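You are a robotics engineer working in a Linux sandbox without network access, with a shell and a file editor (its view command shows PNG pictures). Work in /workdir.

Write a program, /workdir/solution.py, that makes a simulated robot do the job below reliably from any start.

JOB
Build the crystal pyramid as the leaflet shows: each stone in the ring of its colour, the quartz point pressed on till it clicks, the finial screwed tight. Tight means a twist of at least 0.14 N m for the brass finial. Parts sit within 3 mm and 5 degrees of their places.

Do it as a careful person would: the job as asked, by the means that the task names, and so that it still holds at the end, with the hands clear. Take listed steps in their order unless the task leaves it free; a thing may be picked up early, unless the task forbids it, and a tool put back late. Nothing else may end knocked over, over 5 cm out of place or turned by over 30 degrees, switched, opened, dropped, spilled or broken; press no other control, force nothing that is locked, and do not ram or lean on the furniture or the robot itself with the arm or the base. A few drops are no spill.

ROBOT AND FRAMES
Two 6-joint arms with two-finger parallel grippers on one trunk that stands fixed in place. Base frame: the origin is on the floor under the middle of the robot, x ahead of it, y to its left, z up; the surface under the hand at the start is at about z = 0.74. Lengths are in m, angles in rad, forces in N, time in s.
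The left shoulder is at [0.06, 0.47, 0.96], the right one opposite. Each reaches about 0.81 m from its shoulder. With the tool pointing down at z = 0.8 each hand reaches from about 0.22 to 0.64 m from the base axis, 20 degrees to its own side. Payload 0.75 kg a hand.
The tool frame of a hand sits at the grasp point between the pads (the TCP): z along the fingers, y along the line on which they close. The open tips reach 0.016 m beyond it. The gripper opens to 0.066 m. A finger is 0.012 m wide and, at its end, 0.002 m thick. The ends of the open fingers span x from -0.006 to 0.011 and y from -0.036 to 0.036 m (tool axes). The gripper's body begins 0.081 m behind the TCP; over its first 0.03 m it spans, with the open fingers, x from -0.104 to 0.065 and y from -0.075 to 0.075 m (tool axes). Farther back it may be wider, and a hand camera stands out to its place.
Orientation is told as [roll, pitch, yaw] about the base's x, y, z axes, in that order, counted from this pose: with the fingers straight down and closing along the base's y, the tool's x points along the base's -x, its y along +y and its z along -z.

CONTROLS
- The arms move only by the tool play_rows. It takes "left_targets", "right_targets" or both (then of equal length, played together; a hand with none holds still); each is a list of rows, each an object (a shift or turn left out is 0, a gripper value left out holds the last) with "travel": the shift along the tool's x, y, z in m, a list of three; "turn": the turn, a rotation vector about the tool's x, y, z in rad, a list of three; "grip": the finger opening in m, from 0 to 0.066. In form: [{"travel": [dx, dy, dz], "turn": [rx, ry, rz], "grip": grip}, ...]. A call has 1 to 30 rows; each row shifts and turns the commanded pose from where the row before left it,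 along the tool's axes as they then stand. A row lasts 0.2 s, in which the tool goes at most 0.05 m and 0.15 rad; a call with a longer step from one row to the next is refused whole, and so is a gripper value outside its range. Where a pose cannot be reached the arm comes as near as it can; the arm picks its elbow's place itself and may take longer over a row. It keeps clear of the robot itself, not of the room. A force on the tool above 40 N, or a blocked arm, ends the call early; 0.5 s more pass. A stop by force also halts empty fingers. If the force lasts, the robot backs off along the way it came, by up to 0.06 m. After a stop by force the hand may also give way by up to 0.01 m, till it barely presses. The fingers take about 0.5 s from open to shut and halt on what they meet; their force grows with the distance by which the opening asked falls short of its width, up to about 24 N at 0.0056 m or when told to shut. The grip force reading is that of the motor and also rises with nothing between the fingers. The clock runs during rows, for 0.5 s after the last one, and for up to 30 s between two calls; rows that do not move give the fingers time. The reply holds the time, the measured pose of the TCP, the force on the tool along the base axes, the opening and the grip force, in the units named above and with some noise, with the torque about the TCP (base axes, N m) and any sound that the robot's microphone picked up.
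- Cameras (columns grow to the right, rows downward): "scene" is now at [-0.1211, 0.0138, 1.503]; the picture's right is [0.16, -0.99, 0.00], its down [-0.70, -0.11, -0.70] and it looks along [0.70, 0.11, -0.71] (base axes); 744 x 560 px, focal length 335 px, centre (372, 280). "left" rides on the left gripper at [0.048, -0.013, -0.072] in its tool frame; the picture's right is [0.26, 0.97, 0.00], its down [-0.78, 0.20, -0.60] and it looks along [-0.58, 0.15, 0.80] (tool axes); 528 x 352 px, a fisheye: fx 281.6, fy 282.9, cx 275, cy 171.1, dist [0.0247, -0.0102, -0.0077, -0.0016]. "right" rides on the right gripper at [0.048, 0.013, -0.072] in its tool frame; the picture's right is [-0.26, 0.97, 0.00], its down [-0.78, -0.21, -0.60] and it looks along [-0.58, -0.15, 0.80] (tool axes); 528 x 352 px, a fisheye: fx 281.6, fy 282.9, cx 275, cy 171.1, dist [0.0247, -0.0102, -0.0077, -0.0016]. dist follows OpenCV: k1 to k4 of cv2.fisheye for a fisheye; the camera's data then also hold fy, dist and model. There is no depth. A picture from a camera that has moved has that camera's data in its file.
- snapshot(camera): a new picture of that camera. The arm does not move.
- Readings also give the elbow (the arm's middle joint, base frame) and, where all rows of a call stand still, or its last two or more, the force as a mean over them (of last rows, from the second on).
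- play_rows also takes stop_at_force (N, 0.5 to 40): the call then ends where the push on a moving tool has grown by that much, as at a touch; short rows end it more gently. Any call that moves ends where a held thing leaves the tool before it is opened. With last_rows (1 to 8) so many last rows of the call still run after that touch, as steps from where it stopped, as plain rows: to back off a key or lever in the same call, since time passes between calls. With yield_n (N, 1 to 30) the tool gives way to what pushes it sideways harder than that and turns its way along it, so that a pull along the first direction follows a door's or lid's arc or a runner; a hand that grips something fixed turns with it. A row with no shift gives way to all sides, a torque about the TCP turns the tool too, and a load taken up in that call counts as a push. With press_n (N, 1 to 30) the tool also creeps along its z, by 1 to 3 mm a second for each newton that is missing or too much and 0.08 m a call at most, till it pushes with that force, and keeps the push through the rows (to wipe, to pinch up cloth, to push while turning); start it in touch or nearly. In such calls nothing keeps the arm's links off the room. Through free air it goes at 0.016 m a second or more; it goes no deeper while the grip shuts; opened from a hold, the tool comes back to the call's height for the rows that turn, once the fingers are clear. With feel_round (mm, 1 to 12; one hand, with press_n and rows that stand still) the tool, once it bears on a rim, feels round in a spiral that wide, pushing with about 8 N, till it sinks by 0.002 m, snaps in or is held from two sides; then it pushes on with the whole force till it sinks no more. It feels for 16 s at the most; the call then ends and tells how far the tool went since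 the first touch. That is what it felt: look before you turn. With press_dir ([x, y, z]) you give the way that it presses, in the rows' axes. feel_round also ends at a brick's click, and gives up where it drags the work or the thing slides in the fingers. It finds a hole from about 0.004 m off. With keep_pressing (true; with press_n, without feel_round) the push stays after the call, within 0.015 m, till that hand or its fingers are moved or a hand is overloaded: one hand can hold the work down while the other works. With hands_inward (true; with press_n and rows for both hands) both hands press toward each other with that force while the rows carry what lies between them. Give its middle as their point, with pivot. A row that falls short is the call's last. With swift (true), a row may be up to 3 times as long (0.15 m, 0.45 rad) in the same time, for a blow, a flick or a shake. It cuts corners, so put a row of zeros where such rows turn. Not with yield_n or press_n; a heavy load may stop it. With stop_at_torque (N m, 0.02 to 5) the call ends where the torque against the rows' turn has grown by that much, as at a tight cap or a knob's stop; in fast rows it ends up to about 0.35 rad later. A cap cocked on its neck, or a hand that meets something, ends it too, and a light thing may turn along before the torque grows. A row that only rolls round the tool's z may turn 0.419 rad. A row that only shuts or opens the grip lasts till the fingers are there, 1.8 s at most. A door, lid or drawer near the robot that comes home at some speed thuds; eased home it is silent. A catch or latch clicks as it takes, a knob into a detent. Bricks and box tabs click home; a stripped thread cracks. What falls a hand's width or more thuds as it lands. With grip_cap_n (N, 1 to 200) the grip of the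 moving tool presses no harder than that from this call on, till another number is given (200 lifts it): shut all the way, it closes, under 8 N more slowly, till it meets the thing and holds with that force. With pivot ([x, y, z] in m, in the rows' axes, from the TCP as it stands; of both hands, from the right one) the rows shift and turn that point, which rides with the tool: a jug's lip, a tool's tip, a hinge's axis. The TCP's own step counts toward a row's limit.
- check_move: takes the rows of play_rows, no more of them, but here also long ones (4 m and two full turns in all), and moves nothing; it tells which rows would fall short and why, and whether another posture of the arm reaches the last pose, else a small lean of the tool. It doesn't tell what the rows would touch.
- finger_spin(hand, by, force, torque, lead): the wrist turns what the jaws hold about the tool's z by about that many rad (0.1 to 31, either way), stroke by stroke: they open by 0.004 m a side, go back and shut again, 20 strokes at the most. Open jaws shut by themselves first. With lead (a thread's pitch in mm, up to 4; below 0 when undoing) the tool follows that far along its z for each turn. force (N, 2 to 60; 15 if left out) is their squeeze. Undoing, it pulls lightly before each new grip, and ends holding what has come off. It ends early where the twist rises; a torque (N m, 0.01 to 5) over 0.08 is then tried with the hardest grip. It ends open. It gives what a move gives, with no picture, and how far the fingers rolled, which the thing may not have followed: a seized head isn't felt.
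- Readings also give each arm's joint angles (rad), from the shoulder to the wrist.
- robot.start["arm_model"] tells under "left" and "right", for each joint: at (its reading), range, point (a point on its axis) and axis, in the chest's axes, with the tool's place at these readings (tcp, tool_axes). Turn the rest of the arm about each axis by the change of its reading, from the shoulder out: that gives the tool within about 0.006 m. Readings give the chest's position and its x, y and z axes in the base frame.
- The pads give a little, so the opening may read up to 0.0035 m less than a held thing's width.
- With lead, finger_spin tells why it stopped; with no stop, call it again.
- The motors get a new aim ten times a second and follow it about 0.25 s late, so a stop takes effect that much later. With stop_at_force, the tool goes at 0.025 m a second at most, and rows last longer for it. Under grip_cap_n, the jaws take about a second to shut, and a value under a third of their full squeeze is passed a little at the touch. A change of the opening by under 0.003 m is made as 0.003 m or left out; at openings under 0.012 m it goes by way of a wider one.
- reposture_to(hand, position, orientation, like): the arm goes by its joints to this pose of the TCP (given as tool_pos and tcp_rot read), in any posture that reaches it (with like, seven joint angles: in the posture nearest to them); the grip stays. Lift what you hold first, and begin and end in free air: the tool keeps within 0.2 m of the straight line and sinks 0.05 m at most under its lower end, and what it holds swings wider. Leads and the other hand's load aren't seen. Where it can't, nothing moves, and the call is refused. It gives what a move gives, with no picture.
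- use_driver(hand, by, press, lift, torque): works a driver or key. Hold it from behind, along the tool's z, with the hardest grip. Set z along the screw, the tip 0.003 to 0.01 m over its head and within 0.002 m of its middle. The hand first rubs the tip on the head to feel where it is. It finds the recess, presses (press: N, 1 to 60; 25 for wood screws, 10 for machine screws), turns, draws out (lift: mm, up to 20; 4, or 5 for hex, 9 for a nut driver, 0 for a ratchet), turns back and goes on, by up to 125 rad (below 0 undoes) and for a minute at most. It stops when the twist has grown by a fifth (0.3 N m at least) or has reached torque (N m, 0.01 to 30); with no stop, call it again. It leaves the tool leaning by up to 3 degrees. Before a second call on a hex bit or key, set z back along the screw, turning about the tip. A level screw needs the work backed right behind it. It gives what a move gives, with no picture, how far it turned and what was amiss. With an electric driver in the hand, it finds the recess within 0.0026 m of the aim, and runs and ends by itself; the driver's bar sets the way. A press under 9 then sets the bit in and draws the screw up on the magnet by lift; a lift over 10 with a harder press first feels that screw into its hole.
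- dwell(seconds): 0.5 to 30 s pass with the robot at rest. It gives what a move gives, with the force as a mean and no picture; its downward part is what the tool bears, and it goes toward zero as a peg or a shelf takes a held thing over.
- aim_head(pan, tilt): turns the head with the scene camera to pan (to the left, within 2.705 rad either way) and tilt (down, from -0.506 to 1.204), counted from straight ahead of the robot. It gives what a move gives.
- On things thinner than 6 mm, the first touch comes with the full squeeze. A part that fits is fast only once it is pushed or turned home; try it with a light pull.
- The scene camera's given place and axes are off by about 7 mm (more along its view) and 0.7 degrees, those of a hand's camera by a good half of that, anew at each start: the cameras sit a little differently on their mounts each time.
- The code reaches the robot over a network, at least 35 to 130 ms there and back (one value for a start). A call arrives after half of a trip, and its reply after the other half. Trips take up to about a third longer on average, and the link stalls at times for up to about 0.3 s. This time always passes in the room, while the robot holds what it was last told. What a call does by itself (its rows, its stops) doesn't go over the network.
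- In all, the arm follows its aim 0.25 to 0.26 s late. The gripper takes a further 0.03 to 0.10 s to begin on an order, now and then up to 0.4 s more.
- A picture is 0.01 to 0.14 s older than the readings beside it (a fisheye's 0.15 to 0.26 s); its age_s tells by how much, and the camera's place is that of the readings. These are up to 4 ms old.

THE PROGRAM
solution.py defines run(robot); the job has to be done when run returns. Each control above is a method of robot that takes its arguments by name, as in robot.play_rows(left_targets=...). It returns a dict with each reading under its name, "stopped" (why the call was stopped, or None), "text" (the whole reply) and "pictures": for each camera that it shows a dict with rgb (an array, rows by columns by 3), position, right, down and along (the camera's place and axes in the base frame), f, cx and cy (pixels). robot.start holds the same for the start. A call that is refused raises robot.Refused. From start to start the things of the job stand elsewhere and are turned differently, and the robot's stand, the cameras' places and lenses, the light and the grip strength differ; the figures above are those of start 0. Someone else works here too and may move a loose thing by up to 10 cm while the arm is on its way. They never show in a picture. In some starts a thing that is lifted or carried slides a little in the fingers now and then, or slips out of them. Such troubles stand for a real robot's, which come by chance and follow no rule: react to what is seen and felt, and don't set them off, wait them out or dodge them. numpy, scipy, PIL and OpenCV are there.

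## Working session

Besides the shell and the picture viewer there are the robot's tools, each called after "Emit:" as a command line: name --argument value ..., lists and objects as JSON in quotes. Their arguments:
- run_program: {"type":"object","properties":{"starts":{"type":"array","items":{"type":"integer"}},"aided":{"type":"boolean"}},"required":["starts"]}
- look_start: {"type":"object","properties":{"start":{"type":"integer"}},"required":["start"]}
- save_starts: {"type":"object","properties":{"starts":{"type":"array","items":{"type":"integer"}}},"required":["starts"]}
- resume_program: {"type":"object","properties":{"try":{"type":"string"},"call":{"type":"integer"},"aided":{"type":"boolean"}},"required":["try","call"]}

Start 0 reads:
t: 0.0
left_tool_pos: [0.3788, 0.2424, 1.0422]
left_tcp_rot: [0.007, 0.012, -0.002]
left_ft_force: [0.4, 0.3, 0.6]
left_torque: [0.01, 0.02, 0.0]
left_width: 0.066
left_gripper_force: 0.0
left_joint angles: [0.62, 0.119, 0.0, 1.482, 0.002, 1.557, 0.616]
left_elbow: [0.137, 0.4149, 1.251]
right_tool_pos: [0.2763, -0.0819, 1.0842]
right_tcp_rot: [-0.012, 0.007, 0.002]
right_ft_force: [0.9, -0.3, -0.6]
right_torque: [-0.04, -0.01, 0.02]
right_width: 0.066
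right_gripper_force: 0.0
right_joint angles: [1.063, 0.328, 0.0, 1.044, 0.0, 1.784, 1.059]
right_elbow: [0.135, -0.3361, 1.2251]
chest position: [0.0002, 0.0001, 0.9601]
chest axes: [[1.0, -0.0002, 0.0], [0.0002, 1.0, 0.0], [0.0, 0.0, 1.0]]
head pan, tilt: [0.159, 0.789]
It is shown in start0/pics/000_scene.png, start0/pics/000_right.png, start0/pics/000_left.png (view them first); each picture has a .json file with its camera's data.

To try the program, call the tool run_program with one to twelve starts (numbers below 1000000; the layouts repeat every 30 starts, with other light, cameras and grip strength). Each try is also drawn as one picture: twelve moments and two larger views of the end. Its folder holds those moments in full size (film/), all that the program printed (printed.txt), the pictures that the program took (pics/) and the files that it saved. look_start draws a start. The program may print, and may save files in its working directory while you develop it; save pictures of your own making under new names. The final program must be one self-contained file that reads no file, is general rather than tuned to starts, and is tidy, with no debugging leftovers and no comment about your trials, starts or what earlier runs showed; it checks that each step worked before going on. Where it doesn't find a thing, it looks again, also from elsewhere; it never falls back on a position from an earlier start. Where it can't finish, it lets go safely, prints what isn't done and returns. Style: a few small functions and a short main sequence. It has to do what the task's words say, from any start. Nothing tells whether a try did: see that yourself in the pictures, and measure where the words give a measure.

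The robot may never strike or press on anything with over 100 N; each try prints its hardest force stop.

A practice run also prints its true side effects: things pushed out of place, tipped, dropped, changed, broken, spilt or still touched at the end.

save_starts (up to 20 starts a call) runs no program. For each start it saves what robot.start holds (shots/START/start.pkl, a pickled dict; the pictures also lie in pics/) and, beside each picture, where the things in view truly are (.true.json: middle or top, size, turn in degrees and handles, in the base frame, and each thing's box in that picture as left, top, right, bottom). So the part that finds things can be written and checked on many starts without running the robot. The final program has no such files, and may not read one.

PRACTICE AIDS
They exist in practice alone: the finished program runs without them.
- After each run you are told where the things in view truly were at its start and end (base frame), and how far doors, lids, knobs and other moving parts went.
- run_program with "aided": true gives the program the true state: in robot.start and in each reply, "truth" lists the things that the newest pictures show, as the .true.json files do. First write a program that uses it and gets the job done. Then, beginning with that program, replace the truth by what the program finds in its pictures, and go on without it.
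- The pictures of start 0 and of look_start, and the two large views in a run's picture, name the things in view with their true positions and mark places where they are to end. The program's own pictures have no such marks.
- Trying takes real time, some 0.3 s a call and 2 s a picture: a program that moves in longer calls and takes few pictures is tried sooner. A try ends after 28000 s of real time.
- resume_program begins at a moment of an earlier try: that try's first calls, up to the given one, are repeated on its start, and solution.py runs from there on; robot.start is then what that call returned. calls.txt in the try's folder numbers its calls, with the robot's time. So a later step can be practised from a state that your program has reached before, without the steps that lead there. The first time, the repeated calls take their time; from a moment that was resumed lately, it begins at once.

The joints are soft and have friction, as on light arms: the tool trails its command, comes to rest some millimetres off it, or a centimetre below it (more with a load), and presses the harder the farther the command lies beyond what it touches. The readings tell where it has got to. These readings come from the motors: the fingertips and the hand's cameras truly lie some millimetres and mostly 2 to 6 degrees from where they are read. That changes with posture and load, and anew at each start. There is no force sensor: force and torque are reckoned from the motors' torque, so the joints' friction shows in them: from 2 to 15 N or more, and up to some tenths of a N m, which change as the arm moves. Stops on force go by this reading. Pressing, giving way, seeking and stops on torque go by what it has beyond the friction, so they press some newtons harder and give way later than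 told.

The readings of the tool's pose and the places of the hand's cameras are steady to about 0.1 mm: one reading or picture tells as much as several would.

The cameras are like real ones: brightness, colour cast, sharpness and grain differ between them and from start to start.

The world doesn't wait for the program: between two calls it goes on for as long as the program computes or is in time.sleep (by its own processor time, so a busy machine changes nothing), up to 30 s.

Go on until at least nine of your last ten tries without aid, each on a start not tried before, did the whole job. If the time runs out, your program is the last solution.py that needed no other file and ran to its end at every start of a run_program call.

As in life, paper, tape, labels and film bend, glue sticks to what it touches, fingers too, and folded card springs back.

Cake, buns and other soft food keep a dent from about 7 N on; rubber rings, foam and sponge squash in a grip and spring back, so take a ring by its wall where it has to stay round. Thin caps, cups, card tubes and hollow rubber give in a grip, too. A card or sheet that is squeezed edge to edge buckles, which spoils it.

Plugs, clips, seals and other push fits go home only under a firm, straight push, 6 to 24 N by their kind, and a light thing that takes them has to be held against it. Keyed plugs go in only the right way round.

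```bash
cd /workdir; ls -laR . | head -50; cat start0/pics/*.json; nproc; free -g; python3 -c "import cv2, scipy, numpy, sys; print(cv2.__version__, scipy.__version__, numpy.__version__, sys.version)"; pip list 2>/dev/null
```

```text
.:
total 16
drwxr-xr-x  4 agent agent 4096 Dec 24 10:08 .
drwxr-xr-x 22 root  root  4096 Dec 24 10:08 ..
drwxr-xr-x  2 agent agent 4096 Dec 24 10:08 pics
drwxr-xr-x  3 agent agent 4096 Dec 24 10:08 start0

./pics:
total 8
drwxr-xr-x 2 agent agent 4096 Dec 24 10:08 .
drwxr-xr-x 4 agent agent 4096 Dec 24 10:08 ..

./start0:
total 12
drwxr-xr-x 3 agent agent 4096 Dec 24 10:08 .
drwxr-xr-x 4 agent agent 4096 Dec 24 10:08 ..
drwxr-xr-x 2 agent agent 4096 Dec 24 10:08 pics

./start0/pics:
total 1240
drwxr-xr-x 2 agent agent   4096 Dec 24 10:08 .
drwxr-xr-x 3 agent agent   4096 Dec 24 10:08 ..
-rw-r--r-- 1 agent agent    275 Jan  1  1970 000_left.json
-rw-r--r-- 1 agent agent 304092 Jan  1  1970 000_left.png
-rw-r--r-- 1 agent agent    279 Jan  1  1970 000_right.json
-rw-r--r-- 1 agent agent 327162 Jan  1  1970 000_right.png
-rw-r--r-- 1 agent agent    197 Jan  1  1970 000_scene.json
-rw-r--r-- 1 agent agent 613548 Jan  1  1970 000_scene.png
{"position": [0.3311, 0.2301, 1.1153], "right": [-0.2543, 0.9671, 0.0116], "down": [0.7838, 0.199, 0.5882], "along": [0.5665, 0.1587, -0.8086], "f": 281.6, "cx": 275.0, "cy": 171.1, "fy": 282.9, "dist": [0.0247, -0.0102, -0.0077, -0.0016], "model": "fisheye", "age_s": 0.229}{"position": [0.2292, -0.0684, 1.1564], "right": [0.2536, 0.9672, -0.0127], "down": [0.7804, -0.1968, 0.5936], "along": [0.5717, -0.1604, -0.8046], "f": 281.6, "cx": 275.0, "cy": 171.1, "fy": 282.9, "dist": [0.0247, -0.0102, -0.0077, -0.0016], "model": "fisheye", "age_s": 0.242}{"position": [-0.1211, 0.0138, 1.503], "right": [0.1581, -0.9874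, 0.0], "down": [-0.7004, -0.1121, -0.7049], "along": [0.696, 0.1114, -0.7093], "f": 335.4, "cx": 372.0, "cy": 280.0, "age_s": 0.042}2
               total        used        free      shared  buff/cache   available
Mem:               3           0           3           0           0           3
Swap:              0           0           0
4.12.0 1.16.1 2.3.5 3.13.15 (main, Aug  5 2026, 12:25:43) [GCC 15.3.0]
```

View /workdir/start0/pics/000_scene.png

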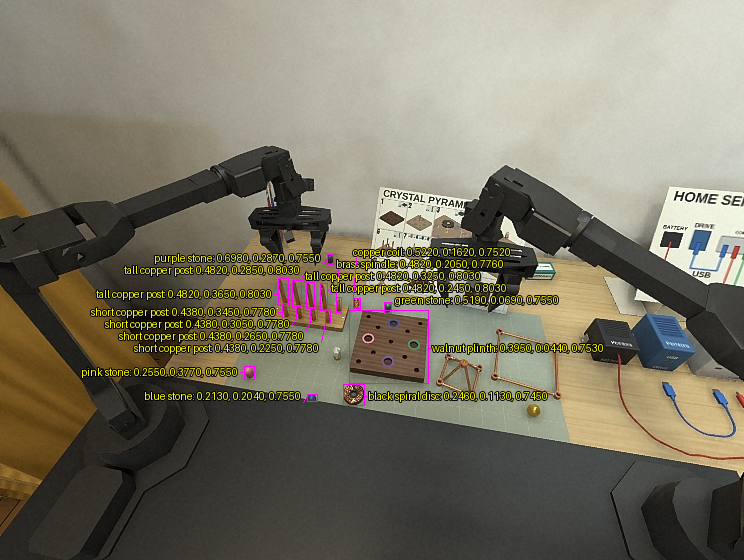

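View /workdir/start0/pics/000_right.png

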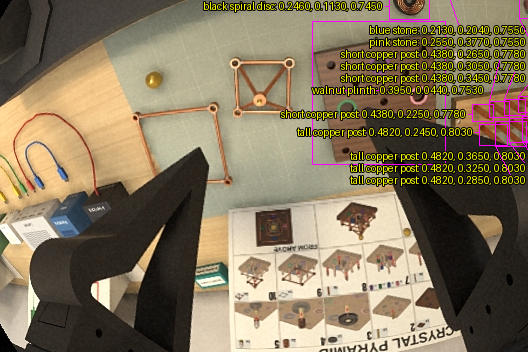

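View /workdir/start0/pics/000_left.png

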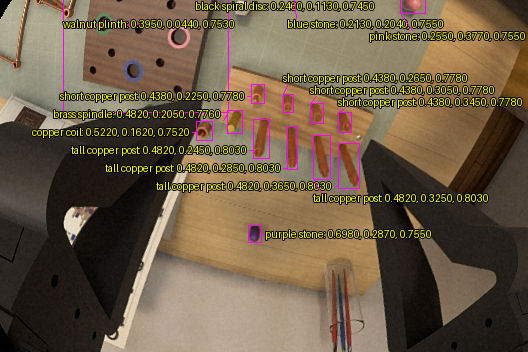

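Emit:
save_starts --starts '[0,1,2,3,4,5,6,7,8,9,10,11,12,13,14,15,16,17,18,19]'

```text
shots/0: start.pkl, pics/000_scene.true.json, pics/000_right.true.json, pics/000_left.true.json
shots/1: start.pkl, pics/000_scene.true.json, pics/000_right.true.json, pics/000_left.true.json
shots/2: start.pkl, pics/000_scene.true.json, pics/000_right.true.json, pics/000_left.true.json
shots/3: start.pkl, pics/000_scene.true.json, pics/000_right.true.json, pics/000_left.true.json
shots/4: start.pkl, pics/000_scene.true.json, pics/000_right.true.json, pics/000_left.true.json
shots/5: start.pkl, pics/000_scene.true.json, pics/000_right.true.json, pics/000_left.true.json
shots/6: start.pkl, pics/000_scene.true.json, pics/000_right.true.json, pics/000_left.true.json
shots/7: start.pkl, pics/000_scene.true.json, pics/000_right.true.json, pics/000_left.true.json
shots/8: start.pkl, pics/000_scene.true.json, pics/000_right.true.json, pics/000_left.true.json
shots/9: start.pkl, pics/000_scene.true.json, pics/000_right.true.json, pics/000_left.true.json
shots/10: start.pkl, pics/000_scene.true.json, pics/000_right.true.json, pics/000_left.true.json
shots/11: start.pkl, pics/000_scene.true.json, pics/000_right.true.json, pics/000_left.true.json
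shots/12: start.pkl, pics/000_scene.true.json, pics/000_right.true.json, pics/000_left.true.json
shots/13: start.pkl, pics/000_scene.true.json, pics/000_right.true.json, pics/000_left.true.json
shots/14: start.pkl, pics/000_scene.true.json, pics/000_right.true.json, pics/000_left.true.json
shots/15: start.pkl, pics/000_scene.true.json, pics/000_right.true.json, pics/000_left.true.json
shots/16: start.pkl, pics/000_scene.true.json, pics/000_right.true.json, pics/000_left.true.json
shots/17: start.pkl, pics/000_scene.true.json, pics/000_right.true.json, pics/000_left.true.json
shots/18: start.pkl, pics/000_scene.true.json, pics/000_right.true.json, pics/000_left.true.json
shots/19: start.pkl, pics/000_scene.true.json, pics/000_right.true.json, pics/000_left.true.json
```

Emit:
look_start --start 1

```text
t: 0.0
left_tool_pos: [0.3225, 0.1454, 1.0437]
left_tcp_rot: [0.012, 0.009, -0.003]
left_ft_force: [-0.4, 0.1, 0.6]
left_torque: [-0.02, -0.02, -0.04]
left_width: 0.0659
left_gripper_force: 0.1
left_joint angles: [0.892, 0.209, 0.0, 1.354, 0.0, 1.593, 0.887]
left_elbow: [0.136, 0.376, 1.2409]
right_tool_pos: [0.2635, -0.1189, 1.0792]
right_tcp_rot: [-0.016, 0.007, 0.003]
right_ft_force: [0.1, -0.5, 0.1]
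right_torque: [0.0, 0.0, 0.0]
right_width: 0.0659
right_gripper_force: 0.0
right_joint angles: [1.045, 0.176, 0.0, 1.281, 0.0, 1.702, 1.042]
right_elbow: [0.1159, -0.374, 1.2451]
chest position: [0.0002, -0.0001, 0.9603]
chest axes: [[1.0, 0.0, 0.0], [0.0, 1.0, 0.0], [0.0, 0.0, 1.0]]
head pan, tilt: [-0.213, 0.833]
pictures: runs/002_start1/pics/000_scene.png, runs/002_start1/pics/000_right.png, runs/002_start1/pics/000_left.png
```

```bash
cd /workdir; ls shots/0 shots/0/pics; cat shots/0/pics/000_scene.true.json; echo; python3 -c "
import pickle,pprint
s=pickle.load(open('shots/0/start.pkl','rb'))
for k,v in s.items():
    if k!='pictures': print(k, ':', v)
for k,v in s['pictures'].items():
    print(k,{a:b for a,b in v.items() if a!='rgb'})
"
```

```text
shots/0:
pics
start.pkl

shots/0/pics:
000_left.json
000_left.png
000_left.true.json
000_right.json
000_right.png
000_right.true.json
000_scene.json
000_scene.png
000_scene.true.json
{"time_s": 0.0, "things": [{"name": "walnut plinth", "centre": [0.395, 0.044, 0.753], "size": [0.184, 0.184, 0.026], "yaw": -90.0, "tilt": 0, "foot_top_z": [0.74, 0.766], "box": [349, 310, 428, 383]}, {"name": "tall copper post", "centre": [0.482, 0.365, 0.803], "size": [0.012, 0.012, 0.113], "yaw": -90.0, "tilt": 0, "foot_top_z": [0.746, 0.859], "box": [278, 278, 288, 305]}, {"name": "tall copper post", "centre": [0.482, 0.325, 0.803], "size": [0.012, 0.012, 0.113], "yaw": -90.0, "tilt": 0, "foot_top_z": [0.746, 0.859], "box": [292, 280, 301, 306]}, {"name": "tall copper post", "centre": [0.482, 0.285, 0.803], "size": [0.012, 0.012, 0.113], "yaw": -90.0, "tilt": 0, "foot_top_z": [0.746, 0.859], "box": [306, 282, 314, 308]}, {"name": "tall copper post", "centre": [0.482, 0.245, 0.803], "size": [0.012, 0.012, 0.113], "yaw": -90.0, "tilt":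 0, "foot_top_z": [0.746, 0.859], "box": [320, 283, 327, 310]}, {"name": "short copper post", "centre": [0.438, 0.345, 0.778], "size": [0.012, 0.012, 0.063], "yaw": -90.0, "tilt": 0, "foot_top_z": [0.746, 0.809], "box": [282, 303, 289, 317]}, {"name": "short copper post", "centre": [0.438, 0.305, 0.778], "size": [0.012, 0.012, 0.063], "yaw": -90.0, "tilt": 0, "foot_top_z": [0.746, 0.809], "box": [296, 305, 303, 319]}, {"name": "short copper post", "centre": [0.438, 0.265, 0.778], "size": [0.012, 0.012, 0.063], "yaw": -90.0, "tilt": 0, "foot_top_z": [0.746, 0.809], "box": [310, 307, 317, 321]}, {"name": "short copper post", "centre": [0.438, 0.225, 0.778], "size": [0.012, 0.012, 0.063], "yaw": -90.0, "tilt": 0, "foot_top_z": [0.746, 0.809], "box": [325, 309, 330, 323]}, {"name": "brass spindle", "centre": [0.482, 0.205, 0.776], "size": [0.012, 0.012, 0.061], "yaw": -90.0, "tilt": 0, "foot_top_z": [0.746, 0.807], "box": [336, 297, 341, 312]}, {"name": "black spiral disc", "centre": [0.246, 0.113, 0.745], "size": [0.05, 0.048, 0.01], "yaw": 10.0, "tilt": 0, "foot_top_z": [0.74, 0.75], "box": [343, 384, 364, 405]}, {"name": "copper coil", "centre": [0.522, 0.162, 0.752], "size": [0.019, 0.018, 0.024], "yaw": 11.0, "tilt": 0, "foot_top_z": [0.74, 0.764], "box": [353, 298, 360, 308]}, {"name": "purple stone", "centre": [0.698, 0.287, 0.755], "size": [0.02, 0.02, 0.031], "yaw": 57.0, "tilt": 0, "foot_top_z": [0.74, 0.771], "box": [327, 254, 333, 264]}, {"name": "green stone", "centre": [0.519, 0.069, 0.755], "size": [0.02, 0.02, 0.031], "yaw": 62.0, "tilt": 0, "foot_top_z": [0.74, 0.771], "box": [384, 302, 391, 313]}, {"name": "blue stone", "centre": [0.213, 0.204, 0.755], "size": [0.02, 0.02, 0.031], "yaw": -116.0, "tilt": 0, "foot_top_z": [0.74, 0.771], "box": [307, 394, 317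, 401]}, {"name": "pink stone", "centre": [0.255, 0.377, 0.755], "size": [0.02, 0.02, 0.031], "yaw": 172.0, "tilt": 0, "foot_top_z": [0.74, 0.771], "box": [244, 366, 254, 379]}]}
stopped : None
text : t: 0.0
left_tool_pos: [0.3788, 0.2424, 1.0422]
left_tcp_rot: [0.007, 0.012, -0.002]
left_ft_force: [0.4, 0.3, 0.6]
left_torque: [0.01, 0.02, 0.0]
left_width: 0.066
left_gripper_force: 0.0
left_joint angles: [0.62, 0.119, 0.0, 1.482, 0.002, 1.557, 0.616]
left_elbow: [0.137, 0.4149, 1.251]
right_tool_pos: [0.2763, -0.0819, 1.0842]
right_tcp_rot: [-0.012, 0.007, 0.002]
right_ft_force: [0.9, -0.3, -0.6]
right_torque: [-0.04, -0.01, 0.02]
right_width: 0.066
right_gripper_force: 0.0
right_joint angles: [1.063, 0.328, 0.0, 1.044, 0.0, 1.784, 1.059]
right_elbow: [0.135, -0.3361, 1.2251]
chest position: [0.0002, 0.0001, 0.9601]
chest axes: [[1.0, -0.0002, 0.0], [0.0002, 1.0, 0.0], [0.0, 0.0, 1.0]]
head pan, tilt: [0.159, 0.789]
t : 0.0
left_tool_pos : [0.3788, 0.2424, 1.0422]
left_tcp_rot : [0.007, 0.012, -0.002]
left_ft_force : [0.4, 0.3, 0.6]
left_torque : [0.01, 0.02, 0.0]
left_width : 0.066
left_gripper_force : 0.0
left_joint angles : [0.62, 0.119, 0.0, 1.482, 0.002, 1.557, 0.616]
left_elbow : [0.137, 0.4149, 1.251]
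right_tool_pos : [0.2763, -0.0819, 1.0842]
right_tcp_rot : [-0.012, 0.007, 0.002]
right_ft_force : [0.9, -0.3, -0.6]
right_torque : [-0.04, -0.01, 0.02]
right_width : 0.066
right_gripper_force : 0.0
right_joint angles : [1.063, 0.328, 0.0, 1.044, 0.0, 1.784, 1.059]
right_elbow : [0.135, -0.3361, 1.2251]
chest position : [0.0002, 0.0001, 0.9601]
chest axes : [[1.0, -0.0002, 0.0], [0.0002, 1.0, 0.0], [0.0, 0.0, 1.0]]
head pan, tilt : [0.159, 0.789]
arm_model : {'left': {'at': [0.61959, 0.11938, 0.0, 1.48144, 0.0014, 1.55614, 0.61645], 'range': [[-3.05433, 3.05433], [-1.81514, 1.22173], [0.0, 0.0], [0.03491, 3.10669], [-3.05433, 3.05433], [-1.8326, 2.19911], [-3.05433, 3.05433]], 'point': [[0.06, 0.47, -0.048], [0.06, 0.47, 0.0], [0.06, 0.47, 0.0], [0.1372, 0.4149, 0.2908], [0.3, 0.2988, 0.2848], [0.3813, 0.2408, 0.2818], [0.3799, 0.2416, 0.1771]], 'axis': [[0.0, 0.0, -1.0], [0.5807, 0.8141, 0.0], [0.0, 0.0, 0.0], [0.5807, 0.8141, 0.0], [-0.8137, 0.5805, 0.0299], [0.5807, 0.8141, -0.0015], [0.0133, -0.0076, 0.9999]], 'slides': [False, False, False, False, False, False, False], 'tcp': [0.3788, 0.2423, 0.0821], 'tool_axes': [[-0.9999, 0.0023, 0.0125], [0.0024, 1.0, 0.0076], [-0.0125, 0.0076, -0.9999]]}, 'right': {'at': [1.06221, 0.32865, 0.0, 1.04301, 0.00017, 1.78425, 1.05941], 'range': [[-3.05433, 3.05433], [-1.81514, 1.22173], [0.0, 0.0], [0.03491, 3.10669], [-3.05433, 3.05433], [-1.8326, 2.19911], [-3.05433, 3.05433]], 'point': [[0.06, -0.47, -0.0481], [0.06, -0.47, 0.0], [0.06, -0.47, 0.0], [0.1346, -0.3362, 0.2647], [0.2301, -0.1649, 0.3043], [0.2778, -0.0793, 0.324], [0.277, -0.0806, 0.2193]], 'axis': [[0.0, 0.0, 1.0], [-0.8735, 0.4869, 0.0], [0.0, 0.0, 0.0], [-0.8735, 0.4869, 0.0], [0.4773, 0.8562, 0.1978], [-0.8735, 0.4869, 0.0001], [-0.0071, -0.0125, -0.9999]], 'slides':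 [False, False, False, False, False, False, False], 'tcp': [0.2764, -0.0818, 0.1243], 'tool_axes': [[-1.0, -0.0021, 0.0063], [-0.0022, 0.9999, -0.0124], [-0.0063, -0.0125, -0.9999]]}}
scene {'position': array([-0.1211,  0.0138,  1.503 ]), 'right': array([ 0.1581, -0.9874,  0.    ]), 'down': array([-0.7004, -0.1121, -0.7049]), 'along': array([ 0.696 ,  0.1114, -0.7093]), 'f': 335.4, 'cx': 372.0, 'cy': 280.0, 'age_s': 0.042}
right {'position': array([ 0.2292, -0.0684,  1.1564]), 'right': array([ 0.2536,  0.9672, -0.0127]), 'down': array([ 0.7804, -0.1968,  0.5936]), 'along': array([ 0.5717, -0.1604, -0.8046]), 'f': 281.6, 'cx': 275.0, 'cy': 171.1, 'fy': 282.9, 'dist': array([ 0.0247, -0.0102, -0.0077, -0.0016]), 'model': 'fisheye', 'age_s': 0.242}
left {'position': array([0.3311, 0.2301, 1.1153]), 'right': array([-0.2543,  0.9671,  0.0116]), 'down': array([0.7838, 0.199 , 0.5882]), 'along': array([ 0.5665,  0.1587, -0.8086]), 'f': 281.6, 'cx': 275.0, 'cy': 171.1, 'fy': 282.9, 'dist': array([ 0.0247, -0.0102, -0.0077, -0.0016]), 'model': 'fisheye', 'age_s': 0.229}
```

View /workdir/runs/002_start1/pics/000_scene.png

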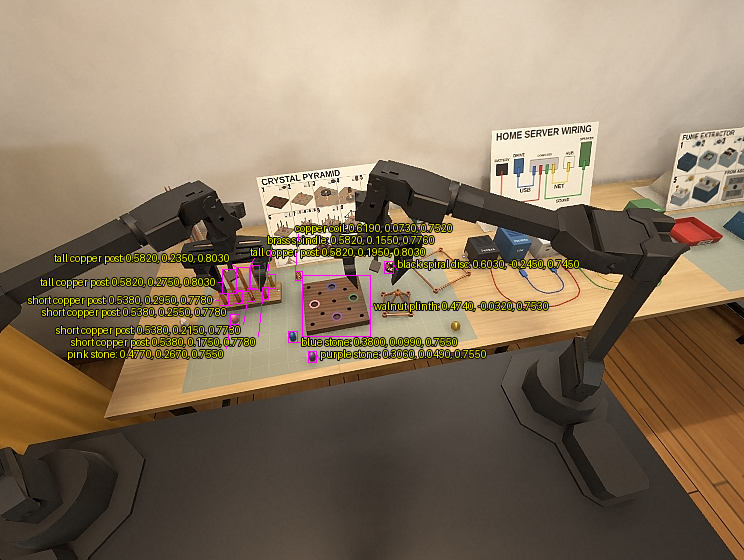

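Emit:
save_starts --starts '[20,21,22,23,24,25,26,27,28,29]'

```text
shots/20: start.pkl, pics/000_scene.true.json, pics/000_right.true.json, pics/000_left.true.json
shots/21: start.pkl, pics/000_scene.true.json, pics/000_right.true.json, pics/000_left.true.json
shots/22: start.pkl, pics/000_scene.true.json, pics/000_right.true.json, pics/000_left.true.json
shots/23: start.pkl, pics/000_scene.true.json, pics/000_right.true.json, pics/000_left.true.json
shots/24: start.pkl, pics/000_scene.true.json, pics/000_right.true.json, pics/000_left.true.json
shots/25: start.pkl, pics/000_scene.true.json, pics/000_right.true.json, pics/000_left.true.json
shots/26: start.pkl, pics/000_scene.true.json, pics/000_right.true.json, pics/000_left.true.json
shots/27: start.pkl, pics/000_scene.true.json, pics/000_right.true.json, pics/000_left.true.json
shots/28: start.pkl, pics/000_scene.true.json, pics/000_right.true.json, pics/000_left.true.json
shots/29: start.pkl, pics/000_scene.true.json, pics/000_right.true.json, pics/000_left.true.json
```

```bash
cd /workdir; cat > /tmp/list.py <<'E'
import json,glob,collections
for s in range(30):
    d={}
    for f in glob.glob(f'shots/{s}/pics/*.true.json'):
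        for t in json.load(open(f))['things']:
            d[(t['name'],tuple(t['centre']))]=t
    print('--',s)
    out=[]
    for k,t in sorted(d.items()):
        if 'post' in k[0]: continue
        out.append(f"{k[0]} {k[1][0]:.3f},{k[1][1]:.3f} y{t['yaw']:.0f}"+(f" tilt{t['tilt']}" if t['tilt'] else ''))
    print('; '.join(out))
E
python3 /tmp/list.py
python3 -c "
import pickle,cv2,numpy as np
for s in range(4):
    p=pickle.load(open(f'shots/{s}/start.pkl','rb'))['pictures']
    im=p['scene']['rgb'][150:450,150:650]
    cv2.imwrite(f'/tmp/s{s}.png',cv2.resize(im[...,::-1],None,fx=3,fy=3,interpolation=cv2.INTER_CUBIC))
"
```

```text
-- 0
black spiral disc 0.246,0.113 y10; blue stone 0.213,0.204 y-116; brass spindle 0.482,0.205 y-90; copper coil 0.522,0.162 y11; green stone 0.519,0.069 y62; pink stone 0.255,0.377 y172; purple stone 0.698,0.287 y57; walnut plinth 0.395,0.044 y-90
-- 1
black spiral disc 0.603,-0.245 y-92; blue stone 0.380,0.099 y-74; brass spindle 0.582,0.155 y-90; copper coil 0.619,0.073 y79; green stone 0.610,-0.184 y7; pink stone 0.477,0.267 y166; purple stone 0.306,0.049 y-135; walnut plinth 0.474,-0.032 y-89
-- 2
black spiral disc 0.718,0.259 y171; blue stone 0.522,0.284 y-138; brass spindle 0.632,0.255 y-90; copper coil 0.333,-0.098 y55; green stone 0.663,0.167 y-63; pink stone 0.466,0.241 y60; purple stone 0.463,0.326 y-139; walnut plinth 0.492,0.095 y-92
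-- 3
black spiral disc 0.355,0.018 y152; blue stone 0.283,0.163 y75; brass spindle 0.582,0.155 y-90; copper coil 0.424,-0.264 y3; green stone 0.429,0.362 y-67; pink stone 0.341,-0.122 y-131; purple stone 0.433,0.125 y1; walnut plinth 0.516,-0.015 y-95
-- 4
black spiral disc 0.401,-0.172 y85; blue stone 0.362,0.056 y-141; brass spindle 0.582,0.155 y-90; copper coil 0.335,0.119 y-7; green stone 0.481,0.259 y141; pink stone 0.585,0.098 y176; purple stone 0.289,0.123 y-107; walnut plinth 0.500,-0.020 y-90
-- 5
black spiral disc 0.391,0.267 y8; blue stone 0.364,0.432 y-30; brass spindle 0.532,0.205 y-90; copper coil 0.279,0.057 y142; green stone 0.595,0.106 y129; pink stone 0.324,0.200 y172; purple stone 0.461,0.489 y-96; walnut plinth 0.436,0.034 y168
-- 6
black spiral disc 0.298,0.015 y-35; blue stone 0.380,0.216 y-54; brass spindle 0.532,0.205 y-90; copper coil 0.598,-0.081 y-42; green stone 0.335,0.270 y18; pink stone 0.581,0.299 y-104; purple stone 0.685,0.244 y-124; walnut plinth 0.457,-0.006 y-84
-- 7
black spiral disc 0.215,0.173 y24; blue stone 0.292,0.266 y-77; brass spindle 0.482,0.205 y-90; copper coil 0.396,0.233 y-96; green stone 0.541,0.244 y164; pink stone 0.406,0.464 y-128; purple stone 0.552,0.064 y78; walnut plinth 0.392,0.057 y-92
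-- 8
black spiral disc 0.691,0.194 y170; blue stone 0.523,0.556 y83; brass spindle 0.632,0.255 y-90; copper coil 0.510,-0.098 y-7; green stone 0.531,0.213 y-129; pink stone 0.435,0.332 y-130; purple stone 0.398,0.167 y-76; walnut plinth 0.550,0.080 y-90
-- 9
black spiral disc 0.582,-0.042 y99; blue stone 0.639,0.237 y-100; brass spindle 0.582,0.205 y-90; copper coil 0.574,0.090 y-6; green stone 0.337,0.353 y47; pink stone 0.489,-0.075 y-122; purple stone 0.619,0.108 y39; walnut plinth 0.376,0.219 y-175
-- 10
black spiral disc 0.228,0.084 y7; blue stone 0.332,0.331 y93; brass spindle 0.532,0.155 y-90; copper coil 0.291,0.190 y-134; green stone 0.340,0.110 y21; pink stone 0.412,0.307 y129; purple stone 0.324,-0.032 y-27; walnut plinth 0.488,-0.023 y173
-- 11
black spiral disc 0.413,0.288 y-7; blue stone 0.309,0.130 y93; brass spindle 0.532,0.155 y-90; copper coil 0.255,-0.298 y4; green stone 0.358,0.149 y-80; pink stone 0.239,-0.068 y124; purple stone 0.443,0.433 y43; walnut plinth 0.501,-0.003 y95
-- 12
black spiral disc 0.418,0.265 y8; blue stone 0.219,0.179 y86; brass spindle 0.532,0.255 y-90; copper coil 0.507,-0.067 y-1; green stone 0.283,0.014 y-129; pink stone 0.268,0.147 y-88; purple stone 0.274,0.338 y70; walnut plinth 0.484,0.067 y-9
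-- 13
black spiral disc 0.394,0.247 y-124; blue stone 0.529,0.458 y-178; brass spindle 0.532,0.205 y-90; copper coil 0.316,0.211 y168; green stone 0.301,0.398 y-22; pink stone 0.377,0.453 y-44; purple stone 0.294,0.071 y-54; walnut plinth 0.493,0.020 y-65
-- 14
black spiral disc 0.332,0.133 y-3; blue stone 0.433,0.456 y-163; brass spindle 0.532,0.305 y-90; copper coil 0.370,0.330 y46; green stone 0.536,-0.003 y-70; pink stone 0.402,0.397 y-24; purple stone 0.326,0.434 y-85; walnut plinth 0.500,0.163 y-3
-- 15
black spiral disc 0.334,-0.183 y-178; blue stone 0.377,0.368 y-119; brass spindle 0.582,0.205 y-90; copper coil 0.327,0.153 y20; green stone 0.628,0.279 y-113; pink stone 0.384,0.211 y-158; purple stone 0.286,0.262 y-76; walnut plinth 0.545,0.014 y171
-- 16
black spiral disc 0.305,0.027 y152; blue stone 0.404,0.359 y-148; brass spindle 0.582,0.155 y-90; copper coil 0.401,0.051 y117; green stone 0.333,0.266 y-122; pink stone 0.644,0.202 y-12; purple stone 0.490,0.149 y11; walnut plinth 0.532,-0.034 y5
-- 17
black spiral disc 0.324,0.121 y36; blue stone 0.427,0.316 y-26; brass spindle 0.532,0.155 y-90; copper coil 0.309,-0.340 y-167; green stone 0.594,0.225 y-61; pink stone 0.271,-0.004 y-169; purple stone 0.608,0.320 y-70; walnut plinth 0.492,-0.021 y-94
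-- 18
black spiral disc 0.335,0.183 y6; blue stone 0.605,0.295 y-165; brass spindle 0.532,0.155 y-90; copper coil 0.277,-0.084 y101; green stone 0.368,0.393 y5; pink stone 0.303,0.317 y150; purple stone 0.353,0.239 y-179; walnut plinth 0.436,-0.049 y-97
-- 19
black spiral disc 0.395,-0.148 y-18; blue stone 0.338,0.101 y-87; brass spindle 0.532,0.205 y-90; copper coil 0.357,-0.275 y40; green stone 0.279,0.232 y-25; pink stone 0.235,0.295 y153; purple stone 0.429,0.282 y-94; walnut plinth 0.486,0.030 y-102
-- 20
black spiral disc 0.438,0.181 y-12; blue stone 0.338,0.412 y-176; brass spindle 0.582,0.205 y-90; copper coil 0.387,-0.056 y-75; green stone 0.582,0.428 y-166; pink stone 0.330,0.221 y-50; purple stone 0.354,0.111 y-34; walnut plinth 0.531,0.012 y82
-- 21
black spiral disc 0.346,0.176 y99; blue stone 0.579,0.111 y167; brass spindle 0.532,0.205 y-90; copper coil 0.555,-0.019 y-106; green stone 0.336,0.240 y159; pink stone 0.608,0.248 y-98; purple stone 0.583,0.296 y82; walnut plinth 0.391,-0.065 y12
-- 22
black spiral disc 0.218,0.148 y43; blue stone 0.540,0.131 y-10; brass spindle 0.482,0.205 y-90; copper coil 0.363,0.213 y36; green stone 0.541,0.201 y169; pink stone 0.547,0.061 y-23; purple stone 0.260,0.276 y126; walnut plinth 0.386,0.011 y-92
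-- 23
black spiral disc 0.265,0.098 y-141; blue stone 0.607,0.126 y-78; brass spindle 0.532,0.205 y-90; copper coil 0.339,0.062 y94; green stone 0.432,0.174 y160; pink stone 0.368,0.246 y-20; purple stone 0.382,0.315 y57; walnut plinth 0.473,0.026 y-83
-- 24
black spiral disc 0.367,-0.173 y149; blue stone 0.313,0.432 y-150; brass spindle 0.532,0.305 y-90; copper coil 0.346,0.274 y174; green stone 0.277,0.254 y17; pink stone 0.361,0.533 y-8; purple stone 0.325,0.187 y-104; walnut plinth 0.520,0.101 y100
-- 25
black spiral disc 0.333,0.243 y-91; blue stone 0.359,0.362 y171; brass spindle 0.532,0.205 y-90; copper coil 0.409,-0.103 y-159; green stone 0.399,0.295 y125; pink stone 0.220,-0.082 y150; purple stone 0.437,0.173 y-122; walnut plinth 0.410,0.039 y-4
-- 26
black spiral disc 0.441,0.321 y-173; blue stone 0.645,0.231 y-116; brass spindle 0.582,0.255 y-90; copper coil 0.412,-0.330 y-114; green stone 0.608,-0.050 y-77; pink stone 0.352,0.069 y-178; purple stone 0.373,0.253 y-87; walnut plinth 0.498,0.090 y-80
-- 27
black spiral disc 0.382,-0.181 y111; blue stone 0.564,0.434 y-56; brass spindle 0.582,0.155 y-90; copper coil 0.469,0.242 y-19; green stone 0.585,0.016 y144; pink stone 0.627,0.100 y61; purple stone 0.413,0.193 y102; walnut plinth 0.454,0.005 y-3
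-- 28
black spiral disc 0.370,0.071 y-111; blue stone 0.497,0.264 y-111; brass spindle 0.632,0.155 y-90; copper coil 0.441,0.175 y-4; green stone 0.366,-0.142 y6; pink stone 0.718,0.151 y54; purple stone 0.501,0.187 y176; walnut plinth 0.513,-0.081 y84
-- 29
black spiral disc 0.392,0.319 y57; blue stone 0.471,0.287 y113; brass spindle 0.632,0.305 y-90; copper coil 0.583,-0.146 y-51; green stone 0.492,0.367 y132; pink stone 0.532,0.539 y117; purple stone 0.348,0.232 y-54; walnut plinth 0.573,0.108 y-133
```

View /tmp/s0.png

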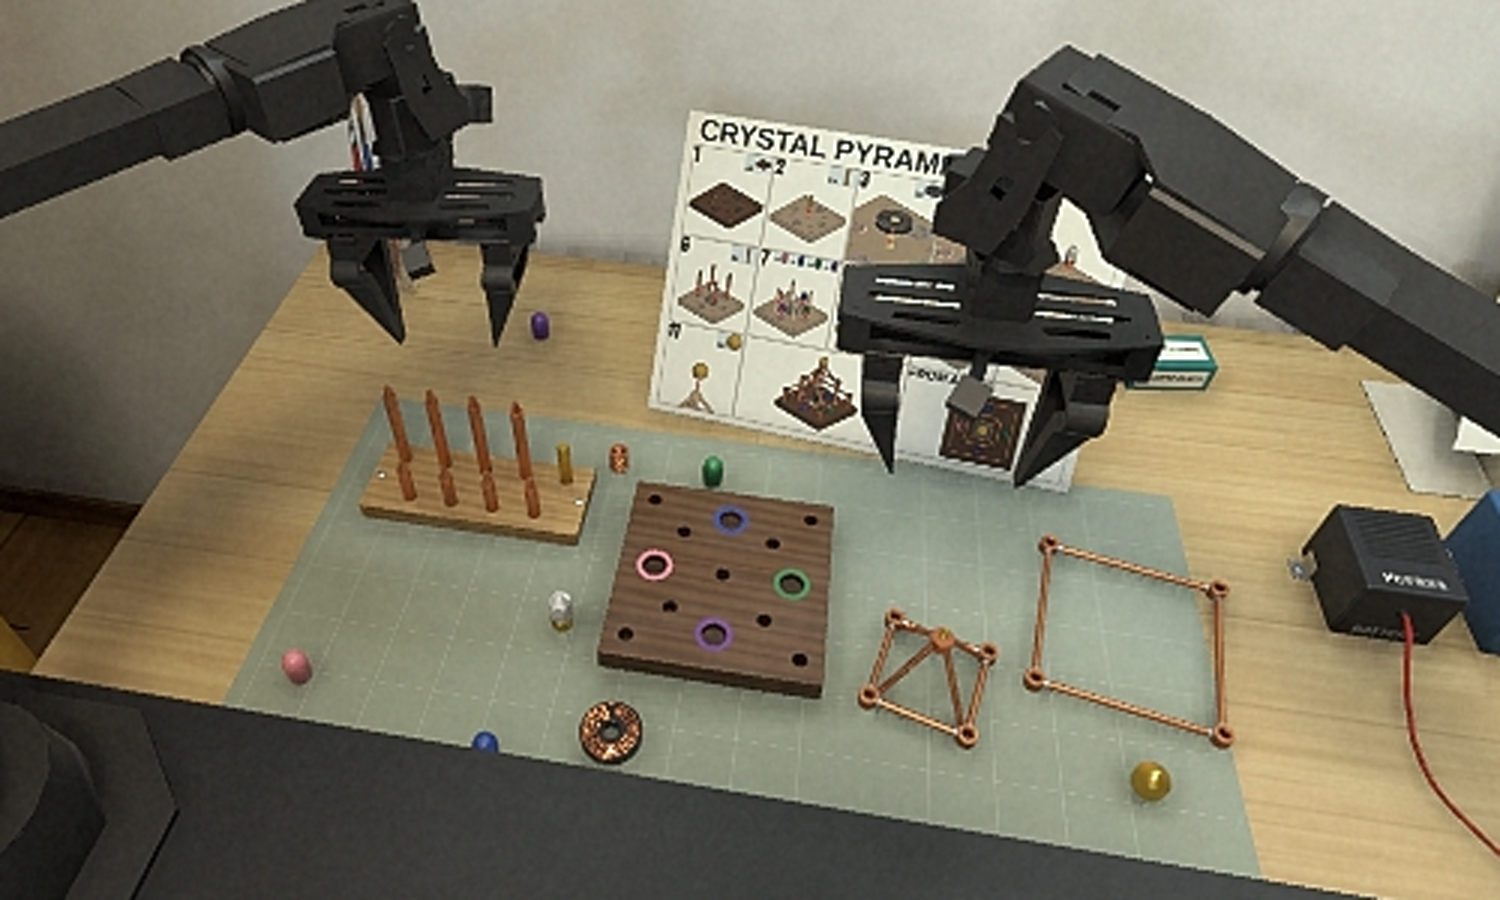

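```bash
mkdir -p /workdir/dev; cd /workdir; cat > dev/base0.py <<'E'
import numpy as np, cv2, time, pickle
from scipy.spatial.transform import Rotation as Rot
R0 = np.diag([-1., 1., -1.])
def rmat(rpy): return Rot.from_euler('xyz', rpy).as_matrix() @ R0
def rpy(R): return Rot.from_matrix(R @ R0).as_euler('xyz')
class Arm:
    def __init__(s, robot, side):
        s.r, s.side = robot, side
        s.take(robot.start); s.cp, s.cR = s.p.copy(), s.R.copy()
    def take(s, o):
        s.o = o
        s.p = np.array(o[s.side + '_tool_pos']); s.R = rmat(o[s.side + '_tcp_rot'])
    def rows(s, p, R, grip=None, step=0.04):
        p = np.array(p, float)
        rv = Rot.from_matrix(s.cR.T @ R).as_rotvec()
        n = int(max(1, np.ceil(np.linalg.norm(p - s.cp) / step), np.ceil(np.linalg.norm(rv) / 0.13)))
        out = []; Rc = s.cR
        for i in range(n):
            row = dict(travel=(Rc.T @ (p - s.cp) / n).tolist(), turn=(rv / n).tolist())
            if grip is not None: row['grip'] = grip
            out.append(row); Rc = Rc @ Rot.from_rotvec(rv / n).as_matrix()
        s.cp, s.cR = p, R
        return out
    def go(s, p, R, grip=None, step=0.04, **kw):
        rows = s.rows(p, R, grip, step)
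        for i in range(0, len(rows), 30):
            o = s.r.play_rows(**{s.side + '_targets': rows[i:i+30]}, **kw); s.take(o)
        print(s.side, 'cmd', np.round(s.cp, 4), np.round(rpy(s.cR), 3), 'got', np.round(s.p - s.cp, 4), np.round(Rot.from_matrix(s.R @ s.cR.T).as_rotvec(), 3), o['stopped'], list(o.get('pictures', {})), 't', o['t'], 'F', o[s.side + '_ft_force'])
        return o
E
cat dev/base0.py > solution.py; cat >> solution.py <<'E'
def run(robot):
    L, Rr = Arm(robot, 'left'), Arm(robot, 'right')
    o = L.go([0.35, 0.45, 1.05], rmat([0, 0, 0]))
    print(o['text'])
    o = Rr.go([0.3, -0.4, 1.05], rmat([0, 0, 0]))
    o = robot.snapshot(camera='scene'); print(o['text'], o.keys())
    for p, r in [([0.42, -0.02, 0.92], [0, -0.6, 0]), ([0.50, -0.08, 0.90], [0, -0.6, 0]), ([0.50, 0.0, 0.90], [0, -0.6, 0]), ([0.50, 0.08, 0.90], [0, -0.6, 0]), ([0.50, 0.0, 0.84], [0, -0.6, 0]),
        ([0.42, 0.04, 0.86], [0, 0.4, 0]), ([0.38, -0.12, 0.86], [0, 0.4, 0]), ([0.36, -0.12, 0.84], [0, 0., 0]), ([0.38, -0.25, 0.83], [0, 0., 0]), ([0.28, -0.22, 0.79], [0, 0., 0]),([0.3, -0.4, 1.05], [0, 0, 0])]:
        Rr.go(p, rmat(r))
        o = robot.snapshot(camera='right')
    for p, r in [([0.46, 0.28, 0.92], [0, 0., 0]), ([0.40, 0.22, 0.86], [0, -0.4, 0]), ([0.35, 0.17, 0.81], [0, 0., 0]), ([0.28, 0.11, 0.80], [0, 0., 0])]:
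        L.go(p, rmat(r))
        o = robot.snapshot(camera='left')
E
```

```text
(no output)
```

Emit:
run_program --starts '[0]' --aided true

```text
start 0: the program ran to its end; ended at 29 s after 33 calls; force stops 0; side effects: none; picture: runs/004_start0/film.png
truly, at the start (base frame, m): walnut plinth middle [0.395, 0.044, 0.753], turned -90.0 degrees; tall copper post middle [0.482, 0.365, 0.803], turned -90.0 degrees; tall copper post middle [0.482, 0.325, 0.803], turned -90.0 degrees; tall copper post middle [0.482, 0.285, 0.803], turned -90.0 degrees; tall copper post middle [0.482, 0.245, 0.803], turned -90.0 degrees; short copper post middle [0.438, 0.345, 0.778], turned -90.0 degrees; short copper post middle [0.438, 0.305, 0.778], turned -90.0 degrees; short copper post middle [0.438, 0.265, 0.778], turned -90.0 degrees; short copper post middle [0.438, 0.225, 0.778], turned -90.0 degrees; brass spindle middle [0.482, 0.205, 0.776], turned -90.0 degrees; black spiral disc middle [0.246, 0.113, 0.745], turned 10.0 degrees; copper coil middle [0.522, 0.162, 0.752], turned 11.0 degrees; purple stone middle [0.698, 0.287, 0.755], turned 57.0 degrees; green stone middle [0.519, 0.069, 0.755], turned 62.0 degrees; blue stone middle [0.213, 0.204, 0.755], turned -116.0 degrees; pink stone middle [0.255, 0.377, 0.755], turned 172.0 degrees
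truly, at the end (base frame, m): walnut plinth middle [0.395, 0.044, 0.753], turned -90.0 degrees; tall copper post middle [0.482, 0.325, 0.803], turned -90.0 degrees; tall copper post middle [0.482, 0.285, 0.803], turned -90.0 degrees; tall copper post middle [0.482, 0.245, 0.803], turned -90.0 degrees; short copper post middle [0.438, 0.345, 0.778], turned -90.0 degrees; short copper post middle [0.438, 0.305, 0.778], turned -90.0 degrees; short copper post middle [0.438, 0.265, 0.778], turned -90.0 degrees; short copper post middle [0.438, 0.225, 0.778], turned -90.0 degrees; brass spindle middle [0.482, 0.205, 0.776], turned -90.0 degrees; black spiral disc middle [0.246, 0.113, 0.745], turned 10.0 degrees; copper coil middle [0.522, 0.162, 0.752], turned 11.0 degrees; purple stone middle [0.698, 0.287, 0.755], turned 57.0 degrees; green stone middle [0.519, 0.069, 0.755], turned 62.0 degrees; blue stone middle [0.213, 0.204, 0.755], turned -116.0 degrees; pink stone middle [0.255, 0.377, 0.755], turned 172.0 degrees; copper tie frame middle [0.393, -0.306, 0.746], turned -5.0 degrees
2.0]
right_torque: [0.06, -0.06, 0.01]
right_width: 0.066
right_gripper_force: 0.2
right_joint angles: [1.063, 0.328, 0.0, 1.042, 0.002, 1.784, 1.059]
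right_elbow: [0.135, -0.3361, 1.2251]
left joints allow a turn about the tool's z of: [2.967, -2.967]
chest position: [0.0002, 0.0001, 0.9601]
chest axes: [[1.0, 0.0, 0.0], [0.0, 1.0, 0.0], [0.0, 0.0, 1.0]]
head pan, tilt: [0.159, 0.789]
right cmd [ 0.3  -0.4   1.05] [0. 0. 0.] got [ 0.0017 -0.0001 -0.0024] [ 0.005  0.008 -0.002] None [] t 4.2 F [1.7, 1.5, 1.5]
taken dict_keys(['stopped', 'text', 'taken', 'truth', 'pictures'])
right cmd [ 0.42 -0.02  0.92] [ 0.  -0.6  0. ] got [-0.0027 -0.0006 -0.001 ] [0.002 0.009 0.004] None [] t 7.1 F [-1.2, -4.3, -0.5]
right cmd [ 0.5  -0.08  0.9 ] [ 0.  -0.6  0. ] got [0.0035 0.0008 0.007 ] [ 0.01  -0.    -0.007] None [] t 8.4 F [0.2, 1.0, 1.2]
right cmd [0.5 0.  0.9] [ 0.  -0.6  0. ] got [0.     0.0012 0.0008] [0.002 0.005 0.006] None [] t 9.5 F [-2.5, -5.0, -0.3]
right cmd [0.5  0.08 0.9 ] [ 0.  -0.6  0. ] got [ 0.002  -0.0531  0.0008] [0.002 0.003 0.003] None [] t 10.6 F [-1.7, -2.4, 0.9]
right cmd [0.5  0.   0.84] [ 0.  -0.6  0. ] got [-0.0008 -0.057  -0.0141] [-0.013  0.022 -0.004] None [] t 12.0 F [4.5, 5.6, -1.0]
right cmd [0.42 0.04 0.86] [0.  0.4 0. ] got [ 0.023  -0.0671 -0.0042] [ 0.004 -0.306  0.   ] None [] t 14.0 F [-2.3, -2.2, 1.4]
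right cmd [ 0.38 -0.12  0.86] [0.  0.4 0. ] got [ 0.0236 -0.0682 -0.0252] [-0.003 -0.29  -0.003] None [] t 16.0 F [3.5, 2.7, -1.8]
right cmd [ 0.36 -0.12  0.84] [0. 0. 0.] got [ 0.03   -0.0672 -0.0281] [-0.004 -0.288 -0.007] None [] t 17.4 F [2.4, 2.9, -2.5]
right cmd [ 0.38 -0.25  0.83] [0. 0. 0.] got [ 0.0321 -0.0658 -0.0211] [ 0.002 -0.291 -0.003] None [] t 18.9 F [3.0, 1.5, -1.5]
right cmd [ 0.28 -0.22  0.79] [0. 0. 0.] got [ 0.0635 -0.0674 -0.0315] [ 0.014 -0.344 -0.009] None [] t 20.4 F [-4.0, -8.0, 37.9]
right cmd [ 0.3  -0.4   1.05] [0. 0. 0.] got [-0.0301 -0.0677 -0.0588] [ 0.016 -0.295 -0.001] None [] t 22.8 F [1.1, 0.2, -2.1]
left cmd [0.46 0.28 0.92] [0. 0. 0.] got [ 0.0008  0.0005 -0.0002] [-0.002  0.009 -0.002] None [] t 24.9 F [-3.3, 2.5, 0.2]
left cmd [0.4  0.22 0.86] [ 0.  -0.4  0. ] got [ 0.0002 -0.003  -0.0018] [0.008 0.014 0.003] None [] t 26.4 F [1.8, -2.8, -1.1]
left cmd [0.35 0.17 0.81] [0. 0. 0.] got [-0.0011  0.0014  0.0027] [ 0.001 -0.008 -0.003] None [] t 27.9 F [-2.2, 2.5, 0.0]
left cmd [0.28 0.11 0.8 ] [0. 0. 0.] got [-0.0035  0.0032  0.0011] [ 0.007 -0.002 -0.005] None [] t 29.2 F [-1.7, 2.8, 1.1]
```

```bash
cd /workdir; ls -R runs/004_start0 | head -120; head -c 2500 runs/004_start0/printed.txt; cat runs/004_start0/calls.txt | cut -c1-200 | head -20
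```

```text
runs/004_start0:
calls.txt
film
film.png
pics
printed.txt
solution.py

runs/004_start0/film:
00_0s.png
01_4s.png
02_4s.png
03_10s.png
04_10s.png
05_16s.png
06_16s.png
07_23s.png
08_23s.png
09_28s.png
10_28s.png
11_29s.png

runs/004_start0/pics:
000_left.json
000_left.png
000_right.json
000_right.png
000_scene.json
000_scene.png
003_scene.json
003_scene.png
005_right.json
005_right.png
007_right.json
007_right.png
010_right.json
010_right.png
012_right.json
012_right.png
014_right.json
014_right.png
016_right.json
016_right.png
019_right.json
019_right.png
021_right.json
021_right.png
023_right.json
023_right.png
025_right.json
025_right.png
028_right.json
028_right.png
030_left.json
030_left.png
032_left.json
032_left.png
035_left.json
035_left.png
037_left.json
037_left.png
left cmd [0.35 0.45 1.05] [0. 0. 0.] got [ 0.002  -0.0026 -0.0025] [-0.007  0.005 -0.002] None [] t 1.8 F [3.6, 0.0, 1.8]
t: 1.8
left_tool_pos: [0.352, 0.4474, 1.0475]
left_tcp_rot: [-0.007, 0.005, -0.002]
left_ft_force: [3.6, 0.0, 1.8]
left_torque: [0.02, -0.08, 0.03]
left_width: 0.066
left_gripper_force: 0.0
left_joint angles: [0.073, -0.215, 0.0, 1.847, 0.007, 1.515, 0.07]
left_elbow: [0.0551, 0.4702, 1.2662]
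right_tool_pos: [0.2761, -0.0816, 1.0843]
right_tcp_rot: [-0.01, 0.007, 0.002]
right_ft_force: [-1.2, -1.0, -2.0]
right_torque: [0.06, -0.06, 0.01]
right_width: 0.066
right_gripper_force: 0.2
right_joint angles: [1.063, 0.328, 0.0, 1.042, 0.002, 1.784, 1.059]
right_elbow: [0.135, -0.3361, 1.2251]
left joints allow a turn about the tool's z of: [2.967, -2.967]
chest position: [0.0002, 0.0001, 0.9601]
chest axes: [[1.0, 0.0, 0.0], [0.0, 1.0, 0.0], [0.0, 0.0, 1.0]]
head pan, tilt: [0.159, 0.789]
right cmd [ 0.3  -0.4   1.05] [0. 0. 0.] got [ 0.0017 -0.0001 -0.0024] [ 0.005  0.008 -0.002] None [] t 4.2 F [1.7, 1.5, 1.5]
taken dict_keys(['stopped', 'text', 'taken', 'truth', 'pictures'])
right cmd [ 0.42 -0.02  0.92] [ 0.  -0.6  0. ] got [-0.0027 -0.0006 -0.001 ] [0.002 0.009 0.004] None [] t 7.1 F [-1.2, -4.3, -0.5]
right cmd [ 0.5  -0.08  0.9 ] [ 0.  -0.6  0. ] got [0.0035 0.0008 0.007 ] [ 0.01  -0.    -0.007] None [] t 8.4 F [0.2, 1.0, 1.2]
right cmd [0.5 0.  0.9] [ 0.  -0.6  0. ] got [0.     0.0012 0.0008] [0.002 0.005 0.006] None [] t 9.5 F [-2.5, -5.0, -0.3]
right cmd [0.5  0.08 0.9 ] [ 0.  -0.6  0. ] got [ 0.002  -0.0531  0.0008] [0.002 0.003 0.003] None [] t 10.6 F [-1.7, -2.4, 0.9]
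right cmd [0.5  0.   0.84] [ 0.  -0.6  0. ] got [-0.0008 -0.057  -0.0141] [-0.013  0.022 -0.004] None [] t 12.0 F [4.5, 5.6, -1.0]
right cmd [0.42 0.04 0.86] [0.  0.4 0. ] got [ 0.023  -0.0671 -0.0042] [ 0.004 -0.306  0.   ] None [] t 14.0 F [-2.3, -2.2, 1.4]
right cmd [ 0.38 -0.12  0.86] [0.  0.4 0. ] got [ 0.0236 -0.0682 -0.0252] [-0.003 -0.29  -0.003] None [] t 16.0 F [3.5, 2.7, -1.8]
right cmd [ 0.36 -0.12  0.84] [0. 0. 0.] got [ 0.03   -0.0672 -0.0281] [-0.004 -0.288 -0.007] None [] t 17.4 F [2.4, 2.9, -2.5]
right cmd [ 0.38 -0.25  0.83] [0. 0. 0.] got [ 0.0321 -0.0658 -0.0211] [ 0.002 -0.291 -0.003] None [] t 18.9 F [3.0, 1.5, -1.5]
right cmd [ 0.28 -0.22  0.79] [0. 0. 0.] got [ 0.0635 -0.0674 -0.0315] [ 0.014 -0.344 -0.009] None [] t 20.4 F [-4.0, -8.0, 37.9]
right cmd [ 0.3  -0.4   1.05] [0. 0. 0.] got [-0.0301 -0.0677 -0.0588] [ 0.016 -0.295 -0.001] None [] t1 1.8 s play_rows
2 4.2 s play_rows
3 4.3 s snapshot
4 7.1 s play_rows
5 7.2 s snapshot
6 8.4 s play_rows
7 8.5 s snapshot
8 9.5 s play_rows
9 9.6 s snapshot
10 10.6 s play_rows
11 10.7 s snapshot
12 12.0 s play_rows
13 12.1 s snapshot
14 14.0 s play_rows
15 14.1 s snapshot
16 16.0 s play_rows
17 16.0 s snapshot
18 17.4 s play_rows
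19 17.5 s snapshot
20 18.9 s play_rows
```

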